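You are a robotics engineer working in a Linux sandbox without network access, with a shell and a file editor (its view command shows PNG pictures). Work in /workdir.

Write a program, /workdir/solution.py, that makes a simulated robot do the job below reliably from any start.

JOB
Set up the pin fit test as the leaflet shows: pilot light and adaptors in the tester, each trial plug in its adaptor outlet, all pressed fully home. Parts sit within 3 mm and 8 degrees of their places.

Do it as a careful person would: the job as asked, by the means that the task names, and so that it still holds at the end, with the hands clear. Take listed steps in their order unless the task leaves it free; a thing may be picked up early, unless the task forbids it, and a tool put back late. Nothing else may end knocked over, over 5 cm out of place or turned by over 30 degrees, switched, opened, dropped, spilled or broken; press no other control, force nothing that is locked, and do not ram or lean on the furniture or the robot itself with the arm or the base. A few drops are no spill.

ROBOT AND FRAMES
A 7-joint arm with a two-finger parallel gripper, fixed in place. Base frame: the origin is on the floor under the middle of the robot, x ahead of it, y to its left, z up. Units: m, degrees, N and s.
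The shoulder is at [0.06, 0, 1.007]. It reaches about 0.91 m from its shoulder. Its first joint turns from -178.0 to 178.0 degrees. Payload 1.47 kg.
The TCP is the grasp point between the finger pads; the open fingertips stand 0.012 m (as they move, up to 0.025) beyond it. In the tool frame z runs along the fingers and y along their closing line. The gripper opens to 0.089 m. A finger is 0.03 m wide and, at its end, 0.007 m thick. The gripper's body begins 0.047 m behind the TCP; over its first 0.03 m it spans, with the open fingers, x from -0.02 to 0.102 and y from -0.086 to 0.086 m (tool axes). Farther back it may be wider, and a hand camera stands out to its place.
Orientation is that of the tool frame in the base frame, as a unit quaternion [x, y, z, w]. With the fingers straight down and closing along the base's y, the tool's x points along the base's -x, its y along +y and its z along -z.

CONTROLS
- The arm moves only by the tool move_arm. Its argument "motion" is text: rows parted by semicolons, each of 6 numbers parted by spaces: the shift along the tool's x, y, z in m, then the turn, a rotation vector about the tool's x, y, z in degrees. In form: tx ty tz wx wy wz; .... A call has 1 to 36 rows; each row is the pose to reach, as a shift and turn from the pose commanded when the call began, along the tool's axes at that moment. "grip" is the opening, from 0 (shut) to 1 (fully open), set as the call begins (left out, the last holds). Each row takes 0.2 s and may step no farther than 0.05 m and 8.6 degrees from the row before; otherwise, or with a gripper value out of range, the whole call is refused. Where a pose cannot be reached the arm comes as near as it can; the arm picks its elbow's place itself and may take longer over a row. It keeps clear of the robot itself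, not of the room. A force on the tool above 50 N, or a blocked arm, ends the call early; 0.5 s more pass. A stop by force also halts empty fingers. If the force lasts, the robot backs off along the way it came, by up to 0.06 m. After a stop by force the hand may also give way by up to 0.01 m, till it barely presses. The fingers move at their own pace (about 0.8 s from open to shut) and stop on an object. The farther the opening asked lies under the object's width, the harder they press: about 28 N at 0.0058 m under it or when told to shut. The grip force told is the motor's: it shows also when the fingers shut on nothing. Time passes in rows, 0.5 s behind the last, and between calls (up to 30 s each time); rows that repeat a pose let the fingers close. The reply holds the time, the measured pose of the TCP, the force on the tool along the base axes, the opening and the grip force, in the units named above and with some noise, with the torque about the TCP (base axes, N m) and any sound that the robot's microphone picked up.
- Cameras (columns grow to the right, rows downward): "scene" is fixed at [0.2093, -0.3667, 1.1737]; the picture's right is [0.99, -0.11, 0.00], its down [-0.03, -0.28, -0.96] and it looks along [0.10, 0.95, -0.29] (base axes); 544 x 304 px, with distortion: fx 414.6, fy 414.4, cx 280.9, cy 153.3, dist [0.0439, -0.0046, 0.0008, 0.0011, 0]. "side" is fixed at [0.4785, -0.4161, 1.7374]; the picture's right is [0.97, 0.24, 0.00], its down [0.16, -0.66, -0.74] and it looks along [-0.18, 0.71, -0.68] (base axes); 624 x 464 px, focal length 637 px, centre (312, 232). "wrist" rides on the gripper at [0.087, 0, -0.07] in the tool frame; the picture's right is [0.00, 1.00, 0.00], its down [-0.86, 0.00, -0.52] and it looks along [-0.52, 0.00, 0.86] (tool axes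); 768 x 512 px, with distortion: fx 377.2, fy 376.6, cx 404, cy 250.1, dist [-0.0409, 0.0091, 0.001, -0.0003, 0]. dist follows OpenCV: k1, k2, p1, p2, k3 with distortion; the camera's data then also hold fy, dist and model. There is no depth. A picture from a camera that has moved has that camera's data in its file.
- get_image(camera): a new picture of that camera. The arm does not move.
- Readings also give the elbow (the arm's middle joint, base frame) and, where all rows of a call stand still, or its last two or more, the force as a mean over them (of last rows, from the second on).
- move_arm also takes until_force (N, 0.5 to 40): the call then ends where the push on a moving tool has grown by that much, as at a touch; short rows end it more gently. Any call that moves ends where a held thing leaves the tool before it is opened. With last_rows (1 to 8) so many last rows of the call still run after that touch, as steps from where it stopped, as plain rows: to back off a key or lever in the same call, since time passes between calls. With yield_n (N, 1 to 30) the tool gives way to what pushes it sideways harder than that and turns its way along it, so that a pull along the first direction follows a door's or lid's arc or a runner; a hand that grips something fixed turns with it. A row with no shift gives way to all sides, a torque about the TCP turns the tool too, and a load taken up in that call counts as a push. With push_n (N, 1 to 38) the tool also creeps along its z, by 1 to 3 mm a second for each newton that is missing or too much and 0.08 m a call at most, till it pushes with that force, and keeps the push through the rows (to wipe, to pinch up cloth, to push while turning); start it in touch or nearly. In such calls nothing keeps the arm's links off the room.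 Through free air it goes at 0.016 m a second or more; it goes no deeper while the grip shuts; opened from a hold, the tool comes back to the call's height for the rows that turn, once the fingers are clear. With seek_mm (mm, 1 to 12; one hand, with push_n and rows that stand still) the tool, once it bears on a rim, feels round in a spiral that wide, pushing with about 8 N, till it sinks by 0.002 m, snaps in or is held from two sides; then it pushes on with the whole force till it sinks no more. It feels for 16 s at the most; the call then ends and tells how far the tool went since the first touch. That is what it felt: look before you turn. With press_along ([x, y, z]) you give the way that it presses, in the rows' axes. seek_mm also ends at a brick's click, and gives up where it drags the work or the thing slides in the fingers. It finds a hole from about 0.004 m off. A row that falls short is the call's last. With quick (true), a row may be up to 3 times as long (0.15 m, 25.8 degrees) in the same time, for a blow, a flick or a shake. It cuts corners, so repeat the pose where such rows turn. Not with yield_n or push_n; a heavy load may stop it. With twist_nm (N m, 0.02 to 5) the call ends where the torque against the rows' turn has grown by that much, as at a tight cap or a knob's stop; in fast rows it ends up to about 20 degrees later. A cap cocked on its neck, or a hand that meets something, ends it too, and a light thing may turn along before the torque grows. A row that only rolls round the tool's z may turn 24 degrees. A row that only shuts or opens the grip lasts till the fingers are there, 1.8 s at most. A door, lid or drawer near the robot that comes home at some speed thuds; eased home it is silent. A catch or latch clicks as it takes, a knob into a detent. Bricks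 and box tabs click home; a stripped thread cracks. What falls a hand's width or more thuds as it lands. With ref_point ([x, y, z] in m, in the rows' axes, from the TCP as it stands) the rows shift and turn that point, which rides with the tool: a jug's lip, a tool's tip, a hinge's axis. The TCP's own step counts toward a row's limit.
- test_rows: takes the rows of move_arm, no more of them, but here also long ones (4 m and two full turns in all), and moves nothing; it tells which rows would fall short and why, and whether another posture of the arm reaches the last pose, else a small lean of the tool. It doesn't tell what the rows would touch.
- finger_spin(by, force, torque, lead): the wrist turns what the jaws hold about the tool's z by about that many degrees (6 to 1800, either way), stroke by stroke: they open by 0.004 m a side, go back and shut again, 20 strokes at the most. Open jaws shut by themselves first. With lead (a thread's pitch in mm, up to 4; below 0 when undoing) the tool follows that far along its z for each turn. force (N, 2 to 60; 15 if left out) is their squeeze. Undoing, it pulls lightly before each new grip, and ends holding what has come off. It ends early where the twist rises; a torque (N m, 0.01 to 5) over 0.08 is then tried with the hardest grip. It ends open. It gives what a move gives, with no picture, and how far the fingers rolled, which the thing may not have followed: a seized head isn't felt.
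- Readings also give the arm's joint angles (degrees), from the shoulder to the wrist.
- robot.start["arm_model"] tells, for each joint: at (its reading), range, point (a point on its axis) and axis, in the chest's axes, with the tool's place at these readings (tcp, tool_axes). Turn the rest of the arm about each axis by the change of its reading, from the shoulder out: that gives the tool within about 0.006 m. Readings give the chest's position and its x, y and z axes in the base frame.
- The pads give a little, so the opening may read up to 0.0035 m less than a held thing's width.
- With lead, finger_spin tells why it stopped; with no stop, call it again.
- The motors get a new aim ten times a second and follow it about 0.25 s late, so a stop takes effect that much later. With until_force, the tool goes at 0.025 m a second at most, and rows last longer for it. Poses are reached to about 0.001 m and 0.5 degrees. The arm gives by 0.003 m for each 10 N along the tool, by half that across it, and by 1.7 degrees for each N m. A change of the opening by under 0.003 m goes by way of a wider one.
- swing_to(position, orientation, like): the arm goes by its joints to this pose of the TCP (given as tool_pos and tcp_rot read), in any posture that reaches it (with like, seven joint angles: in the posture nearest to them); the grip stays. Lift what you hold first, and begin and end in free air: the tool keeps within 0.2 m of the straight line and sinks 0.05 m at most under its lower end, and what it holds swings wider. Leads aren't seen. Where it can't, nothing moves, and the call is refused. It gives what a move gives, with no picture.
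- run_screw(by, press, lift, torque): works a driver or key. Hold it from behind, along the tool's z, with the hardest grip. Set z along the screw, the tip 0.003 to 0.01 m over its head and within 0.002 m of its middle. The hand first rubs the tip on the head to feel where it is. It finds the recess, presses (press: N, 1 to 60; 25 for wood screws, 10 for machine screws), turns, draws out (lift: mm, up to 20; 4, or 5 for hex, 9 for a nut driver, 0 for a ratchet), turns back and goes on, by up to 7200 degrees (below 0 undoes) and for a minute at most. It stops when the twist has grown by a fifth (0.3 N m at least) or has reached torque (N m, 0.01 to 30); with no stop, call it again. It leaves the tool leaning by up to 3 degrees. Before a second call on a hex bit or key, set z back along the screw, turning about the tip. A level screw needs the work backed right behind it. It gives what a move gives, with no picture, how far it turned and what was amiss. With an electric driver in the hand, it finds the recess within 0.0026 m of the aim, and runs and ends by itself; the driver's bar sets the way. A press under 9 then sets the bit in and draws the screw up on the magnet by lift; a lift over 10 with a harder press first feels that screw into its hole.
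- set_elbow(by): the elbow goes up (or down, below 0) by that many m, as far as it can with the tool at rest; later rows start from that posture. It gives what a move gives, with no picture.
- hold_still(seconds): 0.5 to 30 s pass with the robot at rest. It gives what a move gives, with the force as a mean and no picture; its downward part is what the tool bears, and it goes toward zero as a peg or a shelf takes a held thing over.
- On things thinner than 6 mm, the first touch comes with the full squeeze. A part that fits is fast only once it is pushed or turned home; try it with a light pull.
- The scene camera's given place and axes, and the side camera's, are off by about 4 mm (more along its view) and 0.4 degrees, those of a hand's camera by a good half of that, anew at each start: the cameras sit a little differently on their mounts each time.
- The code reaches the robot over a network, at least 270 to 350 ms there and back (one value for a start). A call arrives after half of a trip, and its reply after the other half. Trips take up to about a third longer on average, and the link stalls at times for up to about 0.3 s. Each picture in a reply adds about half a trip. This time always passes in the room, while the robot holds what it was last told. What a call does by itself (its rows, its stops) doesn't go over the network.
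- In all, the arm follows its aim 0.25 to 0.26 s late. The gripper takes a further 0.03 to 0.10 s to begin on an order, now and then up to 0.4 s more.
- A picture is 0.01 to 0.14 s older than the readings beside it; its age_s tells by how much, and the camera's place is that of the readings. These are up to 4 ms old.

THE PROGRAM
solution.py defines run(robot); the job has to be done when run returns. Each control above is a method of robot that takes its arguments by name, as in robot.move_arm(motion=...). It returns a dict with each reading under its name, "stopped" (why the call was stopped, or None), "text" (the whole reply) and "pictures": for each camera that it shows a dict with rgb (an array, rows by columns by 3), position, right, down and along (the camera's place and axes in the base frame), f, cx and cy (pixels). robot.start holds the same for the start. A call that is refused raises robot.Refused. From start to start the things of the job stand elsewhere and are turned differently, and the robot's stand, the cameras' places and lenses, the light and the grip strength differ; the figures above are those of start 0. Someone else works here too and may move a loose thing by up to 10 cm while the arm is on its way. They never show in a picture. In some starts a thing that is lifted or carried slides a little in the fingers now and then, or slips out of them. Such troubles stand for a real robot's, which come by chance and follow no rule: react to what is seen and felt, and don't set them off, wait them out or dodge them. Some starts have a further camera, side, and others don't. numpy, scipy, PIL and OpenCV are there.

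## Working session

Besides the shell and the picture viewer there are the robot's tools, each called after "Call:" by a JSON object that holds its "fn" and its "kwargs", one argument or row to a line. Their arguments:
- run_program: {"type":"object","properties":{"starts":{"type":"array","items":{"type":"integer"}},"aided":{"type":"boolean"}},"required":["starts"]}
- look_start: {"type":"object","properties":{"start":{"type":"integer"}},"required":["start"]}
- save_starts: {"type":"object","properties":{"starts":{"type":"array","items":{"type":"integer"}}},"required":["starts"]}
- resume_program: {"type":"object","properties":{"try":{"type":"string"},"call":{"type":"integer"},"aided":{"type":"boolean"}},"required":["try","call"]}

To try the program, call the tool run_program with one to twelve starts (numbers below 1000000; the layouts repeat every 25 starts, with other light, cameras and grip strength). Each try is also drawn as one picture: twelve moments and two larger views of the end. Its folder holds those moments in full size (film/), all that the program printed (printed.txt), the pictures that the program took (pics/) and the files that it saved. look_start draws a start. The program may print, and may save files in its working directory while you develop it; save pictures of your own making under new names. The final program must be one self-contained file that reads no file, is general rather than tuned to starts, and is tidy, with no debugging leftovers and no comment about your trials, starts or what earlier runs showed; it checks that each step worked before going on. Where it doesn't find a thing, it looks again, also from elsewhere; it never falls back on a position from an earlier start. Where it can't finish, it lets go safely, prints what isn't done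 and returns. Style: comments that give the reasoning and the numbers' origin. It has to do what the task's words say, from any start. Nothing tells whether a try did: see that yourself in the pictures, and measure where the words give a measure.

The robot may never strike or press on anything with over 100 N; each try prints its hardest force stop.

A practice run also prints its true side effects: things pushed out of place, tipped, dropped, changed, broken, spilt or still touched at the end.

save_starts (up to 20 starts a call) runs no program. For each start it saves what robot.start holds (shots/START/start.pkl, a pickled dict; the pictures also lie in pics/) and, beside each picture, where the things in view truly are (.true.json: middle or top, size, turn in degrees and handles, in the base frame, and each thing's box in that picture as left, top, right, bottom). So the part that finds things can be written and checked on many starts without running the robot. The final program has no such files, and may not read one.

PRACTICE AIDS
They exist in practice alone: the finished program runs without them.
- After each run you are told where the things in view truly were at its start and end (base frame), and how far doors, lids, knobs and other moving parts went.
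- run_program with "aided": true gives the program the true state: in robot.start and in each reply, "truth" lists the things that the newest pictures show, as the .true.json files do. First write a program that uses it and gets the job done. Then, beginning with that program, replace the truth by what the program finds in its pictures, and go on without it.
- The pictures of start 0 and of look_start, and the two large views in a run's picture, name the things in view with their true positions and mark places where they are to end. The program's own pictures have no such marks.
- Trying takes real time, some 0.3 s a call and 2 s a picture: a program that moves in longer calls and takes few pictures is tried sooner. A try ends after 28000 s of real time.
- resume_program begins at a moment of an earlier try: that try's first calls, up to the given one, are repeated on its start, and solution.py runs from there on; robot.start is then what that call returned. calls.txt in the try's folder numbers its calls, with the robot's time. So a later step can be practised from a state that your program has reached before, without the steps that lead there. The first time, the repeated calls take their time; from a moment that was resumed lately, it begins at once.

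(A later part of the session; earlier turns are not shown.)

```bash
cd /workdir && ls && ls src dev runs && wc -l src/* solution.py && cat build.sh
```

```text
build.sh
dev
pics
runs
shots
solution.py
src
start0
v
dev:
base.py
cal0.py
cal005.pkl
cal1.py
collect.py
exp1.py
exp2.py
fit0.pkl
fit1.pkl
fit10.pkl
fit11.pkl
fit16.pkl
fit2.pkl
fit3.pkl
fit4.pkl
fit5.pkl
fit6.pkl
fit7.pkl
fit8.pkl
fit9.pkl
lib.py
mont.py
t1.py
t10.py
t11.py
t12.py
t13.py
t14.py
t15.py
t16.py
t17.py
t18.py
t19.py
t2.py
t20.py
t21.py
t22.py
t23.py
t3.py
t4.py
t5.py
t6.py
t7.py
t8.py
t9.py
trace.py

runs:
003_start1
004_start0
005_start0
006_start0
007_start0
008_start3
009_start0
009_start1
009_start10
009_start11
009_start16
009_start2
009_start4
009_start5
009_start6
009_start7
009_start8
009_start9
010_start0
010_start4
011_start2
012_start4

src:
10_geometry.py
20_kinematics.py
25_kit.py
30_view.py
40_arm.py
50_tester.py
55_shapes.py
60_parts.py
70_eye.py
75_plan.py
80_scene.py
90_job.py
   145 src/10_geometry.py
    81 src/20_kinematics.py
    60 src/25_kit.py
    49 src/30_view.py
   155 src/40_arm.py
   118 src/50_tester.py
   137 src/55_shapes.py
   287 src/60_parts.py
    93 src/70_eye.py
   225 src/75_plan.py
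   228 src/80_scene.py
   332 src/90_job.py
  1962 solution.py
  3872 total
#!/bin/sh
# dev build: with tracing; "final": without the DEBUG lines
cd /workdir
if [ "$1" = final ]; then cat src/*.py | grep -v '# DEBUG$' > solution.py; else cat src/*.py dev/trace.py > solution.py; fi
python -c "exec(open('solution.py').read())"
```

```bash
cd /workdir && cat src/10_geometry* src/20_kinematics* src/25_kit* src/30_view*
```

```text
import contextlib
import dataclasses
import functools
import itertools

import cv2
import numpy as np
from scipy import ndimage
from scipy.spatial import ConvexHull
from scipy.spatial.transform import Rotation

MM = 0.001
UP = np.array([0.0, 0.0, 1.0])


# ---------------------------------------------------------------- geometry
# A pose is a 4 x 4 matrix. Most helpers also take stacks of them.

def unit(v):
    v = np.asarray(v, float)
    return v / np.maximum(np.linalg.norm(v, axis=-1, keepdims=True), 1e-12)


def pose(rot=np.eye(3), at=(0.0, 0.0, 0.0)):
    rot, at = np.asarray(rot, float), np.asarray(at, float)
    out = np.zeros(np.broadcast_shapes(rot.shape[:-2], at.shape[:-1]) + (4, 4))
    out[..., :3, :3], out[..., :3, 3], out[..., 3, 3] = rot, at, 1.0
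    return out


def inverse(frame):
    rot = np.swapaxes(frame[..., :3, :3], -1, -2)
    return pose(rot, -(rot @ frame[..., :3, 3:])[..., 0])


def carry(frame, points):
    """Points (n x 3) given in a frame, as seen from outside it."""
    return np.asarray(points, float) @ np.swapaxes(frame[..., :3, :3], -1, -2) + (
        frame[..., None, :3, 3] if np.ndim(points) > 1 else frame[..., :3, 3])


def shifted(frame, by):
    return pose(frame[..., :3, :3], frame[..., :3, 3] + by)


def spin(vector):
    """Rotation matrices of rotation vectors in radians."""
    vector = np.asarray(vector, float)
    flat = Rotation.from_rotvec(vector.reshape(-1, 3)).as_matrix()
    return flat.reshape(vector.shape[:-1] + (3, 3))


def spin_vector(rot):
    flat = Rotation.from_matrix(rot.reshape(-1, 3, 3)).as_rotvec()
    return flat.reshape(rot.shape[:-2] + (3,))


def about(axis, degrees):
    return spin(np.radians(degrees)[..., None] * np.eye(3)["xyz".index(axis)])


def angle_between(a, b):
    return np.degrees(np.arccos(np.clip(np.sum(unit(a) * unit(b), -1), -1, 1)))


def turn_between(a, b):
    trace = np.sum(a[..., :3, :3] * b[..., :3, :3], (-1, -2))
    return np.degrees(np.arccos(np.clip((trace - 1) / 2, -1, 1)))


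def distance(a, b):
    return np.linalg.norm(a[..., :3, 3] - b[..., :3, 3], axis=-1)


def nudged(frame, step):
    """A frame shifted by step[:3] and turned by step[3:] along its own axes."""
    return frame @ pose(spin(step[..., 3:]), step[..., :3])


class Boxes:
    """A set of oriented boxes: all solids are made of these for collision tests."""

    def __init__(self, frames=np.zeros((0, 4, 4)), halves=np.zeros((0, 3))):
        self.frames, self.halves = frames, halves

    @staticmethod
    def spanning(*ranges):
        """Boxes from (x0, x1, y0, y1, z0, z1) in mm."""
        ends = np.array(ranges, float).reshape(-1, 3, 2) * MM
        return Boxes(pose(at=ends.mean(2)), np.abs(ends[..., 1] - ends[..., 0]) / 2)

    def __add__(self, other):
        return Boxes(np.concatenate([self.frames, other.frames]),
                     np.concatenate([self.halves, other.halves]))

    def at(self, frame):
        return Boxes(frame @ self.frames, self.halves)

    def corners(self):
        signs = np.array(list(itertools.product((-1, 1), repeat=3)))
        return carry(self.frames, signs * self.halves[:, None]).reshape(-1, 3)

    def gap_to_points(self, points):
        """Distance of each point to the nearest box, below zero inside one."""
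        points = np.asarray(points, float)
        gap = np.full(points.shape[:-1], np.inf)
        for frame, half in zip(self.frames, self.halves):
            out = np.abs((points - frame[:3, 3]) @ frame[:3, :3]) - half
            gap = np.minimum(gap, np.linalg.norm(np.maximum(out, 0), axis=-1) + np.minimum(out.max(-1), 0))
        return gap

    def hide(self, eye, points):
        """Whether a box stands between the eye and each point."""
        hidden = np.zeros(points.shape[:-1], bool)
        for frame, half in zip(self.frames, self.halves):
            start, ray = (eye - frame[:3, 3]) @ frame[:3, :3], (points - eye) @ frame[:3, :3]
            ray = np.where(np.abs(ray) < 1e-9, 1e-9, ray)
            a, b = (-half - start) / ray, (half - start) / ray
            enter, leave = np.minimum(a, b).max(-1), np.maximum(a, b).min(-1)
            hidden |= (enter < leave) & (enter < 1) & (leave > 0)
        return hidden

    def clearance(self, frames, others, enough=0.03):
        """For these boxes put at each of the frames: the least gap to the others, up to `enough`.

        The gap of two boxes is the widest one along their 15 separating axes."""
        frames = frames.reshape(-1, 4, 4)
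        least = np.full(len(frames), enough)
        mine = frames[:, None] @ self.frames
        for frame, half in zip(others.frames, others.halves):
            rot = frame[:3, :3].T @ mine[..., :3, :3]
            at = (mine[..., :3, 3] - frame[:3, 3]) @ frame[:3, :3]
            gap = (np.abs(at) - half - (np.abs(rot) * self.halves[:, None]).sum(-1)).max(-1)
            i, k = np.nonzero(gap < least[:, None])
            if len(i):
                own = np.swapaxes(rot[i, k], 1, 2)
                crossed = np.cross(np.eye(3)[None, :, None], own[:, None]).reshape(-1, 9, 3)
                axes = unit(np.concatenate([own, crossed], 1))
                apart = (np.abs(axes @ at[i, k][..., None])[..., 0] - np.abs(axes) @ half
                         - (np.abs(axes @ rot[i, k]) * self.halves[k][:, None]).sum(-1))
                apart[np.abs(axes).sum(-1) < 0.5] = -np.inf
                np.minimum.at(least, i, np.maximum(gap[i, k], apart.max(1)))
        return least


# ---------------------------------------------------------------- the arm's joints

class Kinematics:
    """Forward and inverse kinematics from robot.start["arm_model"], for many poses at once."""

    SWIVELS = (0, 25, -25, 50, -50)  # joint 3: the elbow stays up, and leans only where that helps
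    LIMIT_MARGIN = 7                 # degrees kept from each joint's end
    LEAST_BEND = 36                  # joint 4: the arm is straight at 23; at 36 some 4 mm of reach are left

    def __init__(self, start):
        model = start["arm_model"]
        chest = pose(np.array(start["chest axes"]).T, start["chest position"])
        self.zero, self.range = np.array(model["at"]), np.array(model["range"])
        self.points = carry(chest, model["point"])
        self.axes = unit(np.array(model["axis"]) @ chest[:3, :3].T)
        self.tool = chest @ pose(Rotation.from_matrix(np.array(model["tool_axes"]).T).as_matrix(), model["tcp"])
        self.shoulder = self.points[0]

    def chain(self, joints):
        """Tool poses, and a point on and the direction of each joint's axis."""
        frame, points, axes = pose(at=np.zeros((len(joints), 3))), [], []
        for point, axis, angle in zip(self.points, self.axes, np.radians(joints - self.zero).T):
            points.append(frame[:, :3, :3] @ point + frame[:, :3, 3])
            axes.append(frame[:, :3, :3] @ axis)
            rot = spin(angle[:, None] * axis)
            frame = frame @ pose(rot, point - rot @ point)
        return frame @ self.tool, np.stack(points, 1), np.stack(axes, 1)

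    def follow(self, targets, joints, rounds=12):
        """Joints near the given ones, joint 3 kept, that reach the targets, and whether they do."""
        joints, free = np.array(joints, float), [0, 1, 3, 4, 5, 6]
        busy = np.arange(len(joints))
        for _ in range(rounds):
            tool, points, axes = self.chain(joints[busy])
            # A radian is weighed as 0.3 m, about the lever of the wrist.
            error = np.c_[targets[busy, :3, 3] - tool[:, :3, 3],
                          0.3 * spin_vector(targets[busy, :3, :3] @ np.swapaxes(tool[:, :3, :3], 1, 2))]
            lever = np.concatenate([np.cross(axes, tool[:, None, :3, 3] - points), 0.3 * axes], 2)[:, free]
            step = np.linalg.solve(lever @ np.swapaxes(lever, 1, 2) + 1e-4 * np.eye(6), lever @ error[..., None])[..., 0]
            step *= np.minimum(1, 0.6 / np.maximum(np.abs(step).max(1, keepdims=True), 1e-9))
            joints[np.ix_(busy, free)] += np.degrees(step)
            busy = busy[np.linalg.norm(error, axis=1) > 0.7 * MM]
            if not len(busy):
                break
        reached = np.ones(len(joints), bool)
        reached[busy] = False
        return joints, reached

    def strain(self, joints):
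        """How awkward postures are: 0 is at ease, infinite is not allowed."""
        margin = np.minimum(joints - self.range[:, 0], self.range[:, 1] - joints).min(1)
        bend = joints[:, 3]
        cost = (np.abs(joints[:, 2]) / 100 + np.maximum(0, 20 - margin) / 20 + np.maximum(0, 50 - bend) / 20
                + np.maximum(0, bend - 145) / 20          # folded up, the hand comes near the arm's foot
                + np.maximum(0, 25 - np.abs(joints[:, 5])) / 20  # joints 5 and 7 line up at 0
                + np.maximum(0, np.abs(joints[:, 4]) - 70) / 60)
        allowed = (margin > self.LIMIT_MARGIN) & (bend > self.LEAST_BEND) & (bend < 162) & (np.abs(joints[:, 4]) < 125)
        return np.where(allowed, cost, np.inf)

    def solve(self, targets):
        """The easiest posture for each target and its strain."""
        targets = targets.reshape(-1, 4, 4)
        best, least = np.zeros((len(targets), 7)), np.full(len(targets), np.inf)
        wrist = targets[:, :3, 3] - 0.25 * targets[:, :3, 2] - self.shoulder
        heading = np.degrees(np.arctan2(wrist[:, 1], wrist[:, 0]))
        for swivel in self.SWIVELS:
            todo = np.nonzero((least > abs(swivel) / 100 + 0.3) & (np.linalg.norm(wrist, axis=1) < 0.75))[0]
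            if not len(todo):
                break
            seed = np.tile([0.0, 20, swivel, 90, 0, 70, 0], (len(todo), 1))
            seed[:, 0] = heading[todo] - 0.6 * swivel
            roll = np.swapaxes(self.chain(seed)[0][:, :3, :3], 1, 2) @ targets[todo, :3, :3]
            seed[:, 6] = np.degrees(np.arctan2(roll[:, 1, 0] - roll[:, 0, 1], roll[:, 0, 0] + roll[:, 1, 1]))
            joints, reached = self.follow(targets[todo], seed, 20)
            joints = (joints + 180) % 360 - 180
            cost = np.where(reached, self.strain(joints), np.inf)
            better = cost < least[todo]
            best[todo[better]], least[todo[better]] = joints[better], cost[better]
        return best, least


# ---------------------------------------------------------------- the hand and the kit, in mm

FULL_GAP = 88.9 * MM
CAMERA_SEAT = np.array([87, 0, -70]) * MM


def fingertip(gap):
    """How far the fingertips stand beyond the TCP: they swing on 55 mm links, from 12 mm (open) to 25 mm."""
    lean = 35.5 * MM - (FULL_GAP - gap) / 2
    return np.sqrt((55 * MM) ** 2 - lean ** 2) - 30 * MM


def mirrored(*ranges):
    return [(x0, x1, side * y0, side * y1, z0, z1) for x0, x1, y0, y1, z0, z1 in ranges for side in (-1, 1)]


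def fingers(gap, closing_to=None):
    """The fingers in the tool's frame; with `closing_to`, all that they sweep on the way to that gap."""
    inner, outer = (closing_to or gap) / 2 / MM, gap / 2 / MM
    tip, back = fingertip(closing_to or gap) / MM, fingertip(gap) / MM
    return Boxes.spanning(*mirrored((-15, 15, inner, outer + 8.5, back - 42, tip),         # pad
                                    (-11, 11, inner + 7, outer + 15, back - 45, tip - 12),  # its back plate
                                    (-20, 20, inner + 1, outer + 20, -60, tip - 39)))       # its joint


def palm(gap):
    """The rest of the hand: outer links, body, wrist, and the camera on its stalk."""
    half, tip = gap / 2 / MM, fingertip(gap) / MM
    return Boxes.spanning(*mirrored((-10, 10, half + 10, half + 31, -60, tip - 47),
                                    (-10, 10, half + 10, min(half + 50, 87), -95, tip - 57)),
                          (-24, 24, -53, 53, -77, -47), (-39, 39, -53, 53, -150, -77), (-46, 46, -46, 46, -300, -150),
                          (68, 108, -17, 17, -105, -61), (30, 90, -7, 7, -133, -90))


def hand(gap):
    return fingers(gap) + palm(gap)


# The kit's frame: origin in the middle of the tester's top, x to the right as one reads the
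# leaflet, y towards the leaflet, z up. Tester, rests and leaflet stand on or against the work board.
TABLE_Z, BOARD_Z, REST_Z = -48.3, -36.3, -18.3
RESTS = [(-214, -166, -41, 35), (166, 214, -41, 35), (-247, -137, -119, -91), (128, 238, -119, -91), (-20, 20, -137, -103)]
REST_HOLES = [(-190, -20), (190, -20), (-225, -105), (-160, -105), (150, -105), (215, -105), (0, -120)]
PLATES = [(-87, -45, -37, 35), (-21, 21, -37, 1), (45, 87, -37, 35)]  # white, on the tester's top
OUTLET_Y, OUTLET_STEP, PIN_HALF_SPAN = -18, 66, 6.35
TESTER = Boxes.spanning((-100, 100, -50, 46, -40, 0))
RAISED = TESTER + Boxes.spanning(*[(*rest, -40, REST_Z) for rest in RESTS])
BOARD, TABLE = Boxes.spanning((-260, 260, -155, 55, -60, BOARD_Z)), Boxes.spanning((-600, 295, -192, 400, -90, TABLE_Z))
GROUND = RAISED + BOARD + Boxes.spanning((-1500, 1500, -260, 900, -200, TABLE_Z))
PACKS = Boxes.spanning((-412, -348, -128, 55, -60, TABLE_Z + 20))  # three small packs lie in a row left of the board
HOLES = Boxes.spanning(*[(x - 9, x + 9, y - 5, y + 5, BOARD_Z, REST_Z + 1) for x, y in REST_HOLES],
                       *[(x - 9, x + 9, OUTLET_Y - 5, OUTLET_Y + 5, -18, 1) for x in (-OUTLET_STEP, 0, OUTLET_STEP)])
LEAFLET = Boxes.spanning((-168, 255, -4, 308, -6, 1)).at(pose(about("x", 60), np.array([0, 52, TABLE_Z]) * MM))
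# The hand stays in front of the leaflet's back and near the board: what stands farther off isn't known.
FENCE = Boxes.spanning((500, 900, -260, 900, -200, 500), (-1500, 900, 290, 900, -200, 500))
# A loose part may be moved at any time, so the hand travels over the height of the tallest, an adaptor on end.
CEILING = BOARD_Z + 68
ANY_PARTS = Boxes.spanning((-1500, 1500, -260, 900, -200, CEILING))


# ---------------------------------------------------------------- pictures

def camera_frame(picture):
    axes = np.c_[picture["right"], picture["down"], picture["along"]]
    return pose(Rotation.from_matrix(axes).as_matrix(), picture["position"])


def sample(image, pixels):
    """The image's values at pixel places of any shape; zero outside it."""
    flat = np.ascontiguousarray(pixels, np.float32).reshape(-1, 2)
    count, width = len(flat), 1024  # remap takes no side over 32767
    flat = np.concatenate([flat, np.zeros((width - count % width, 2), np.float32)]).reshape(-1, width, 2)
    values = cv2.remap(image, flat, None, cv2.INTER_LINEAR)
    return values.reshape((-1,) + image.shape[2:])[:count].reshape(pixels.shape[:-1] + image.shape[2:])


class View:
    """One picture and its camera. `slip` is the frame in which the camera truly sits, in its given frame."""

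    def __init__(self, picture, tool=None, gap=None):
        self.rgb = np.asarray(picture["rgb"], np.float32)
        self.given, self.tool, self.gap = camera_frame(picture), tool, gap
        self.focal = np.array([picture["f"], picture.get("fy", picture["f"])])
        self.centre = np.array([picture["cx"], picture["cy"]])
        self.lens = np.asarray(picture.get("dist", np.zeros(5)), float)
        self.clear = np.ones(self.rgb.shape[:2], np.float32)  # 0 where the fingers are in the way
        self.maps = {}
        self.mount(np.eye(4))

    def mount(self, slip):
        self.frame = self.given @ slip
        self.eye = self.frame[:3, 3]

    def project(self, points):
        local = (points - self.eye) @ self.frame[:3, :3]
        depth = np.maximum(local[..., 2], 1e-3)
        # Far outside the picture the lens formula folds back, so the rays are cut off there.
        x, y = np.clip(local[..., 0] / depth, -1.6, 1.6), np.clip(local[..., 1] / depth, -1.6, 1.6)
        k1, k2, p1, p2, k3 = self.lens
        r2 = x * x + y * y
        gain = 1 + r2 * (k1 + r2 * (k2 + r2 * k3))
        bent = np.stack([x * gain + 2 * p1 * x * y + p2 * (r2 + 2 * x * x),
                         y * gain + p1 * (r2 + 2 * y * y) + 2 * p2 * x * y], -1)
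        return bent * self.focal + self.centre

    def sees(self, pixels):
        return sample(self.clear, pixels) > 0.99
```

```bash
cd /workdir && cat src/40_arm* src/75_plan*
```

```text
# ---------------------------------------------------------------- moving

class Trouble(Exception):
    """A step did not work out; the caller looks again and plans anew."""


class NoWay(Trouble):
    """A move can't be made; nothing has moved."""


class Arm:
    """Sends the moves and keeps the newest readings."""

    GIVE = 0.45 * MM  # per newton; the arm gives 0.4 to 0.8 mm, so steps of this size never overshoot

    def __init__(self, robot):
        self.robot, self.kin = robot, Kinematics(robot.start)
        self.heard, self.tare, self.bias = "", np.zeros(3), np.zeros(6)
        self.read(robot.start)

    def misreading(self, rot):
        """What tool_pos lacks of the fingers' true place: a shift fixed in the base and one fixed in the tool."""
        return self.bias[:3] + rot @ self.bias[3:]

    @property
    def tool(self):
        return shifted(self.reading, self.misreading(self.reading[:3, :3]))

    def read(self, reply):
        self.reply = reply
        self.reading = pose(Rotation.from_quat(reply["tcp_rot"]).as_matrix(), reply["tool_pos"])
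        self.joints, self.gap = np.array(reply["joint angles"]), reply["finger_gap"]
        self.force = np.array(reply.get("mean force", reply["force"])) - self.tare
        self.heard += str(reply.get("heard", ""))

    def call(self, control, **arguments):
        try:
            self.read(control(**arguments))
        except self.robot.Refused as refusal:
            raise NoWay(f"move refused: {refusal}") from refusal
        return not self.reply["stopped"]

    def rows(self, steps, **options):
        """One call of move_arm, with steps as (shift, turn in radians); tells whether it ran to its end."""
        text = "; ".join(" ".join(f"{x:.5f}" for x in np.r_[step[:3], np.degrees(step[3:])]) for step in steps)
        return self.call(self.robot.move_arm, motion=text, **options) and "out of reach" not in self.reply["text"]

    def wait(self, count=2, **options):
        return self.rows([np.zeros(6)] * count, **options)

    def open_to(self, gap):
        self.wait(1, grip=float(np.clip(gap / FULL_GAP, 0, 1)))

    def zero_force(self):
        self.wait(3)
        self.tare, self.force = self.tare + self.force, np.zeros(3)

    def shift(self, by, stride=0.005, **options):
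        """Shift the commanded pose by a vector in the base's axes."""
        count = int(np.clip(np.ceil(np.linalg.norm(by) / stride), 1, 36))
        return self.rows([np.r_[by @ self.reading[:3, :3] * (i + 1) / count, 0, 0, 0] for i in range(count)], **options)

    def creep(self, target, stride, limit=3.0):
        """Go straight to a pose in short steps, unless a force of `limit` is met first; tells whether it got there.

        The steps are made by the joints, which land within 0.4 mm where rows end up to 2 mm off.
        The arm is so soft that a step into something adds only 2 N a millimetre."""
        start = self.tool[:3, 3]
        for place in np.linspace(start, target[:3, 3], int(np.linalg.norm(target[:3, 3] - start) // stride) + 2)[1:]:
            step = pose(target[:3, :3], place)
            try:
                self.swing(step, self.kin.follow(step[None], self.joints[None])[0][0])
            except NoWay:
                self.shift(place - self.tool[:3, 3])
            if np.linalg.norm(self.force) > limit and self.wait(3) and np.linalg.norm(self.force) > limit:
                return False
        return True

    def bear(self, push, floor=-np.inf, rounds=14):
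        """Press down with a force, giving way sideways, or stop at a height. With no push, this takes all load off the tool."""
        for _ in range(rounds):
            excess, left = self.force - push * UP, self.tool[2, 3] - floor
            if np.linalg.norm(excess) < 1 + 0.04 * push or left < 0.3 * MM:
                break
            step = np.clip(self.GIVE * excess, [-0.003, -0.003, -min(0.005, left + 0.3 * MM)], [0.003, 0.003, 0.012])
            step = np.r_[step @ self.tool[:3, :3], 0, 0, 0]
            if not self.rows([step / 2, step, step, step]):
                raise Trouble(f"stopped while pressing: {self.reply['stopped']}")

    def room(self, joints, boxes, obstacles):
        """For postures: how near the hand, or the forearm (65 mm round its axis), comes to the obstacles."""
        tool, points, _ = self.kin.chain(joints)
        forearm = points[:, 3, None] + np.linspace(0, 1, 6)[:, None] * (points[:, 5] - points[:, 3])[:, None]
        return np.minimum(boxes.clearance(tool, obstacles), obstacles.gap_to_points(forearm).min(1) - 0.065)

    def level_ways(self, goal, load):
        """Ways on which a point that rides with the tool keeps to a straight line, as low as may be.

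        A carried part so stays over the table, where it does no harm if it slips."""
        seeds = np.linspace(self.joints, goal, int(np.abs(goal - self.joints).max() // 25) + 2)
        tools = self.kin.chain(seeds)[0]
        points = carry(tools, load)
        for lift in (0, 0.02, 0.045, 0.08, 0.12):
            line = np.linspace(points[0], points[-1], len(seeds)) + lift * UP
            joints, reached = self.kin.follow(shifted(tools, line - points), seeds)
            if reached.all() and np.isfinite(self.kin.strain(joints)).all():
                yield [*(joints if lift else joints[1:-1]), goal]

    def joint_ways(self, goal):
        """Ways on which the joints go straight, or by way of postures raised at the shoulder."""
        yield [goal]
        for lift, bend in ((7, 0), (14, 0), (22, 0), (22, 15), (32, 15), (45, 25)):
            raised = np.array([0, -lift, 0, bend, 0, lift - bend, 0])
            yield [(self.joints + goal) / 2 + raised, goal]
            yield [self.joints + raised, goal + raised, goal]

    def routes(self, goal, boxes, obstacles, load):
        """Lists of postures that lead to the goal through free air, the most direct first."""
        ends = self.room(np.array([self.joints, goal]), boxes, obstacles)
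        for stops in itertools.chain(() if load is None else self.level_ways(goal, load), self.joint_ways(goal)):
            fine = np.concatenate([np.linspace(a, b, int(np.abs(b - a).max() // 1.5) + 4) for a, b in zip([self.joints] + stops, stops)])
            # Near either end the way may be as tight as that end is; elsewhere 15 mm are kept.
            tool = self.kin.chain(fine)[0]
            need = np.minimum(0.015, np.minimum(ends[0] + 0.2 * distance(tool, tool[0]),
                                                ends[1] + 0.2 * distance(tool, tool[-1])) - 4 * MM)
            inside = (fine > self.kin.range[:, 0]).all() and (fine < self.kin.range[:, 1]).all()
            if inside and (self.room(fine, boxes, obstacles) > need).all():
                yield stops

    def travel(self, target, goal, boxes, obstacles, load=None):
        """Go through free air to a pose, in the given posture. Where a swing is refused, the next route is tried."""
        for refused in range(3):
            stops = next(itertools.islice(self.routes(goal, boxes, obstacles, load), refused, None), None)
            if stops is None:
                break
            try:
                for stop in stops:
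                    # Short legs keep each swing well inside the bounds under which it is refused.
                    tool = self.kin.chain(np.linspace(self.joints, stop, 9))[0][:, :3, 3]
                    bow = np.linalg.norm(tool - np.linspace(tool[0], tool[-1], 9), axis=1).max()
                    for joints in np.linspace(self.joints, stop, int(np.sqrt(bow / 0.045)) + 2)[1:]:
                        self.swing(target if np.allclose(joints, goal) else self.kin.chain(joints[None])[0][0], joints)
                return
            except NoWay:
                print("   refused")  # DEBUG
                continue
        raise NoWay("no free way for the arm")

    def swing(self, target, joints):
        position = target[:3, 3] - self.misreading(target[:3, :3])
        if not self.call(self.robot.swing_to, position=position.tolist(), like=joints.tolist(),
                         orientation=Rotation.from_matrix(target[:3, :3]).as_quat().tolist()):
            raise Trouble(f"swing stopped: {self.reply['stopped']}")


# ---------------------------------------------------------------- planning holds

def opposite_faces(shape, axis, width):
    """Jaws across the body: (closing direction, width, points midway between its two faces)."""
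    first, width = unit(np.cross(axis, [0.6, 0.0, 0.8])), width * MM
    plane = np.stack(np.meshgrid(*[np.arange(-39, 40, 1.5) * MM] * 2), -1).reshape(-1, 2) @ [first, np.cross(axis, first)]
    points = shape.middle + plane
    inside = [np.min([shape.depth(planes, points + side * (width / 2 - 0.3 * MM) * axis) for planes in shape.planes], 0) < 0
              for side in (-1, 1)]
    return axis, width, points[np.all(inside, 0)]


def end_to_end(shape):
    """Jaws on the top and on both blades' tips: good only for moving a part out of a corner."""
    # A plug's flat top lies steady even with one blade gripped, so its patch counts as wider than the tips are.
    spans = (-7, -1, 1, 7) if shape is PLUG else (-7, 7)
    return UP, shape.top + BLADE * MM, np.array([(x * MM, y * MM, (shape.top - BLADE * MM) / 2) for x in spans for y in (-2, 2)])


class Holds:
    """The ways to hold a shape in some jaws, as tool frames in the part's frame.

    Holds of one family differ only in where the pads lie on the faces."""

    def __init__(self, shape, jaws, across):
        rows = []
        for axis, width, face in jaws:
            first = unit(np.cross(axis, UP if abs(axis[2]) < 0.5 else [1.0, 0, 0]))
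            turns = np.array([np.c_[side * first, side * axis, np.cross(first, axis)] @ about("y", angle)
                              for side in (-1, 1) for angle in np.arange(0, 360, 7.5)])
            tips = np.array([(x, 0, z) for x in across for z in (-10, -6, -2, 1, 3, 5, 8, 11, 14, 18, 22)]) * MM
            frames = (pose(turns, face.mean(0))[:, None] @ pose(at=tips - [0, 0, fingertip(width)])).reshape(-1, 4, 4)
            family = np.repeat(np.arange(len(turns)), len(tips)) + 1000 * len(rows)
            local = carry(inverse(frames), face)
            touch = (np.abs(local[..., 0]) < 14 * MM) & (np.abs(local[..., 2] - fingertip(width) + 20 * MM) < 19 * MM)
            count = np.maximum(touch.sum(1), 1)
            centre = touch @ face / count[:, None]
            # Friction resists pivoting by the spread of the patch that the pads cover; the push home acts along the blades.
            spread = np.sqrt((touch * np.sum((face - centre[:, None]) ** 2, -1)).sum(1) / count)
            lever = np.abs(np.cross(centre, UP) @ axis)
            # Pads that end at the rim of a narrow face may slip off it.
            cover = np.where(touch, fingertip(width) - local[..., 2], 0).max(1)
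            keep = np.nonzero((spread > 3.5 * MM) & (cover > 2.5 * MM))[0]
            keep = keep[(fingers(width + 3 * MM).clearance(frames[keep], shape.solid) > 0.5 * MM)
                        & (palm(width).clearance(frames[keep], shape.solid) > 4 * MM)]
            flaw = (np.maximum(0, 7 * MM - spread) / (2.5 * MM) + np.maximum(0, 8 * MM - cover) / (4 * MM)
                    + 0.4 * lever / np.maximum(spread, MM) + 0.01 * np.abs(carry(inverse(frames), shape.middle)[:, 0]) / MM)
            rows.append((frames[keep], np.full(len(keep), width), family[keep], flaw[keep] + 1.5 * (width > shape.top + MM and axis[2] > 0.5)))
        self.frames, self.width, self.family, self.flaw = (np.concatenate(column) for column in zip(*rows))


@functools.cache
def holds_of(shape):
    x, y, z = np.eye(3)
    if shape is ADAPTOR:
        return Holds(shape, [opposite_faces(shape, *jaws) for jaws in ((x, 35.9), (y, 65.8), (z, ADAPTOR_TOP))], range(-24, 25, 6))
    if shape is PILOT:
        jaws = [opposite_faces(shape, about("z", angle) @ x, 27.8) for angle in range(0, 180, 15)]
        return Holds(shape, jaws + [end_to_end(shape)], range(-10, 11, 5))
    return Holds(shape, [opposite_faces(shape, x, 27.3), opposite_faces(shape, y, 15.7), end_to_end(shape)], range(-16, 17, 4))


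def way_out(tools):
    """The steepest direction in which open fingers slide off what stands between them."""
    closing = tools[..., :3, 1]
    return unit(UP - closing[..., 2:] * closing)


@dataclasses.dataclass
class Stop:
    """The hand where it takes or leaves a part."""
    kind: str           # what the part is in or on: "outlet", "hole" or "ground"
    place: np.ndarray   # of the part
    hold: np.ndarray    # the tool in the part's frame
    width: float        # of the part between the pads
    opening: float      # of the fingers round the part
    tool: np.ndarray
    out: np.ndarray     # where the open fingers have slid off the part
    above: np.ndarray   # straight over `tool`, higher than any loose part
    joints: np.ndarray  # the posture there


class Planner:
    """Chooses the hold for one part, and a place on the way if no one hold will do."""

    SHORTS = np.array([0, 2, 4, 6]) * MM  # the hand may stop that far short in an outlet: the blades are in by 9 mm then

    def __init__(self, arm, shape, kit, fixed, loose, bold=False):
        self.arm, self.shape, self.kit, self.fixed, self.loose = arm, shape, kit, fixed, loose
        self.holds = holds_of(shape)
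        # A part's place is known to 0.6 mm. The hand keeps twice that from all things, and the open fingers
        # four times that from the part; a bold plan counts on the finger boxes being 1.5 mm too thick.
        self.least, self.spare = (0.2 * MM, 1.6 * MM) if bold else (1.2 * MM, 2.5 * MM)

    def room(self, tools, width, spare):
        """Room round the hand. Loose parts get 1.5 mm more, as they topple, and the palm 4 mm more."""
        jaws = fingers(width + 2 * spare, width)
        room = jaws.clearance(tools, self.fixed, 8 * MM)
        i = np.nonzero(room > 0)[0]
        room[i] = np.minimum(room[i], jaws.clearance(tools[i], self.loose, 10 * MM) - 1.5 * MM)
        i = np.nonzero(room > 0)[0]
        room[i] = np.minimum(room[i], palm(width + 2 * spare).clearance(tools[i], self.fixed + self.loose, 12 * MM) - 4 * MM)
        return room

    def rate(self, place, among, shorts=(0,)):
        """What each hold costs with the part at a place."""
        holds, tools = self.holds, place @ self.holds.frames
        cost = np.full(len(tools), np.inf)
        among = among & (tools[:, 2, 2] < -0.1) & (np.abs(tools[:, 2, 1]) < 0.85)
        for width, short in itertools.product(np.unique(holds.width[among]), shorts):
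            i = np.nonzero(among & (holds.width == width) & np.isinf(cost))[0]
            room = self.room(shifted(tools[i], short * UP), width, self.spare)
            i, room = i[room > self.least], room[room > self.least]
            cost[i] = np.maximum(0, 4.5 * MM - room) / (4 * MM) + short / (8 * MM)
        # One hold of each family stands for all of it in the test of reach.
        free = np.nonzero(np.isfinite(cost))[0]
        free = free[np.argsort(cost[free] + holds.flaw[free])]
        _, first, member = np.unique(holds.family[free], return_index=True, return_inverse=True)
        cost[free] += 0.7 * self.arm.kin.solve(tools[free[first]])[1][member]
        return cost

    def rate_outlet(self, place, among):
        """As rate, for plugging in: an upright hand pushes straightest, and the camera should see the pilot's blades."""
        cost = self.rate(place, among, self.SHORTS) + 1.2 * (1 + self.holds.frames[:, 2, 2]) + 0.5 * self.holds.flaw
        if self.shape is PILOT:
            cost += np.maximum(0, 65 - angle_between(carry(self.holds.frames, CAMERA_SEAT), UP)) / 20
        return cost

    def stop(self, kind, place, hold, width):
        """Work out one hold at one place in full; None if the arm or the way out doesn't allow it."""
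        tools = shifted(place @ hold, self.SHORTS[:1 if kind == "ground" else None, None] * UP)
        tools = tools[self.room(tools, width, self.spare) > self.least]
        if not len(tools) or tools[0, 2, 2] > -0.05:
            return None
        tool, solid = tools[0], self.shape.solid.at(inverse(hold))
        lowest = (hand(width + 14 * MM) + solid).at(tool).corners()[:, 2].min()
        # 65 mm take a plug's blades over its neighbour.
        above = shifted(tool, max(0.065, self.kit[2, 3] + CEILING * MM + 0.01 - lowest) * UP)
        out = shifted(tool, 0.04 * way_out(tool))
        joints, strain = self.arm.kin.solve(tool)
        raised, reached = self.arm.kin.follow(np.array([out, above]), np.repeat(joints, 2, 0))
        if not (np.isfinite(strain[0]) and reached.all() and np.isfinite(self.arm.kin.strain(raised)).all()):
            return None
        if self.arm.room(joints, Boxes(), self.fixed + self.loose)[0] < 0.01:
            return None
        # The fingers open as wide as they can without coming nearer to anything than they have to.
        path = np.concatenate([np.linspace(tool, out, 7), np.linspace(out, above, 5)[1:]])
        rooms = {spare: self.room(path, width, spare).min() for spare in (7 * MM, 5.5 * MM, 4 * MM, self.spare)}
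        spare = max(rooms, key=lambda spare: min(rooms[spare], spare - MM))
        own = min(palm(width).clearance(path, solid.at(tool)).min() - 3 * MM,
                  fingers(width + 2 * spare).clearance(path[6:], solid.at(tool)).min() - MM)
        if rooms[spare] < 0.5 * self.least or own < 0:
            return None
        return Stop(kind, place, hold, width, width + 2 * spare, tool, out, above, raised[1])

    def best(self, cost, start, kind, end):
        """The cheapest hold that works out at both places: (its cost, its family, both stops)."""
        tried = []
        for i in np.argsort(cost)[:600]:
            if np.isinf(cost[i]) or len(tried) > 30:
                break
            if tried.count(self.holds.family[i]) < 2:
                tried.append(self.holds.family[i])
                take = self.stop("ground", start, self.holds.frames[i], self.holds.width[i])
                leave = take and self.stop(kind, end, take.hold, take.width)
                if leave:
                    return cost[i], tried[-1], take, leave
        return np.inf, None, None, None

    def waysides(self, now):
        """Where a part can wait to be taken anew: upright in a rest's hole, or lying on a free patch of the board."""
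        places = [self.kit @ pose(about("z", turn), np.array([x, y, REST_Z]) * MM) for x, y in REST_HOLES for turn in (0, 180)]
        places = [("hole", place) for place in places  # with its weight on the rest
                  if RAISED.at(self.kit).gap_to_points(carry(place, self.shape.middle * [1, 1, 0])) < MM]
        if self.shape is ADAPTOR:
            lying = [about("y", 90), about("y", -90), about("x", 180)]
        elif self.shape is PLUG:
            lying = about("x", 90) @ about("z", np.arange(0, 360, 90))
        else:
            lying = [about("x", 90) @ about("z", np.degrees(np.arctan2(now[2, 0], now[2, 1])))]
        spots = np.array([(x, y, BOARD_Z) for x in range(-135, 136, 15) for y in (-115, -100, -85)]
                         + [(x, y, BOARD_Z) for x in (-133, 133) for y in (-60, -30, 0)]) * MM
        for rot, yaw, side in itertools.product(lying, range(0, 360, 30), (-1, 1)):
            foot = np.r_[(rot @ self.shape.middle)[:2], (self.shape.skin @ rot[2]).min()]
            poses = self.kit @ pose(about("z", yaw), spots[spots[:, 0] * side > 0]) @ pose(rot, -foot)
            room = self.shape.solid.clearance(poses, (RAISED + LEAFLET).at(self.kit) + self.loose, 0.05)
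            if room.max() > 6 * MM:
                places.append(("ground", poses[room.argmax()]))
        return [(kind, place) for kind, place in places
                if self.shape.solid.clearance(place, self.loose)[0] > 6 * MM and unlike(self.shape, place, now) > 0.015]

    @staticmethod
    def few(cost, count=1500):
        """An even sample of the holds that cost at most 3 more than the best."""
        good = np.nonzero(cost < cost.min() + 3)[0]
        return np.isin(np.arange(len(cost)), np.random.default_rng(0).permutation(good)[:count])

    def plan(self, start, goals, shunned=()):
        """The next move towards one of the goals, or with none just to a free place: (family, both stops), or None.

        A straight move is taken unless it is poor (a cost over 3.5) and a way with a halt is cheaper."""
        anyhow = np.ones(len(self.holds.flaw), bool)
        taking = self.rate(start, anyhow) + self.holds.flaw + 2 * np.sum(self.holds.family[:, None] == np.array(shunned), 1)
        plans = [self.best(taking + self.rate_outlet(goal, np.isfinite(taking)), start, "outlet", goal) for goal in goals]
        cheapest, *plan = min(plans, key=lambda plan: plan[0], default=(np.inf, None))
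        if cheapest > 3.5 and np.isfinite(taking).any():
            endings = [self.rate_outlet(goal, anyhow) + self.holds.flaw for goal in goals]
            ending = np.min(endings, 0) if goals else np.full(len(anyhow), np.inf)
            first, second, halts = self.few(taking), self.few(ending), []
            for kind, place in self.waysides(start):
                leaving = 1.5 + taking + self.rate(place, first) + 0.6 * (kind == "hole") * (1 + self.holds.frames[:, 2, 2])
                # With no way on from there yet, a place where the part stands more upright may still open one.
                dead_end = 12 - 2 * place[2, 2]
                if leaving.min() + min(ending.min(), dead_end) < cheapest:
                    onward = self.rate(place, second)
                    halts.append((leaving.min() + min((onward + ending).min(), dead_end), kind, place, leaving, onward, dead_end))
            for hope, kind, place, leaving, onward, dead_end in sorted(halts, key=lambda halt: halt[0])[:25]:
                if hope < cheapest:
                    cost, *moves = self.best(leaving, start, kind, place)
                    cost += min([dead_end] + [self.best(onward + ending, place, "outlet", goal)[0] for ending, goal in zip(endings, goals)])
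                    if cost < cheapest:
                        cheapest, plan = cost, moves
        return plan if np.isfinite(cheapest) else None
```

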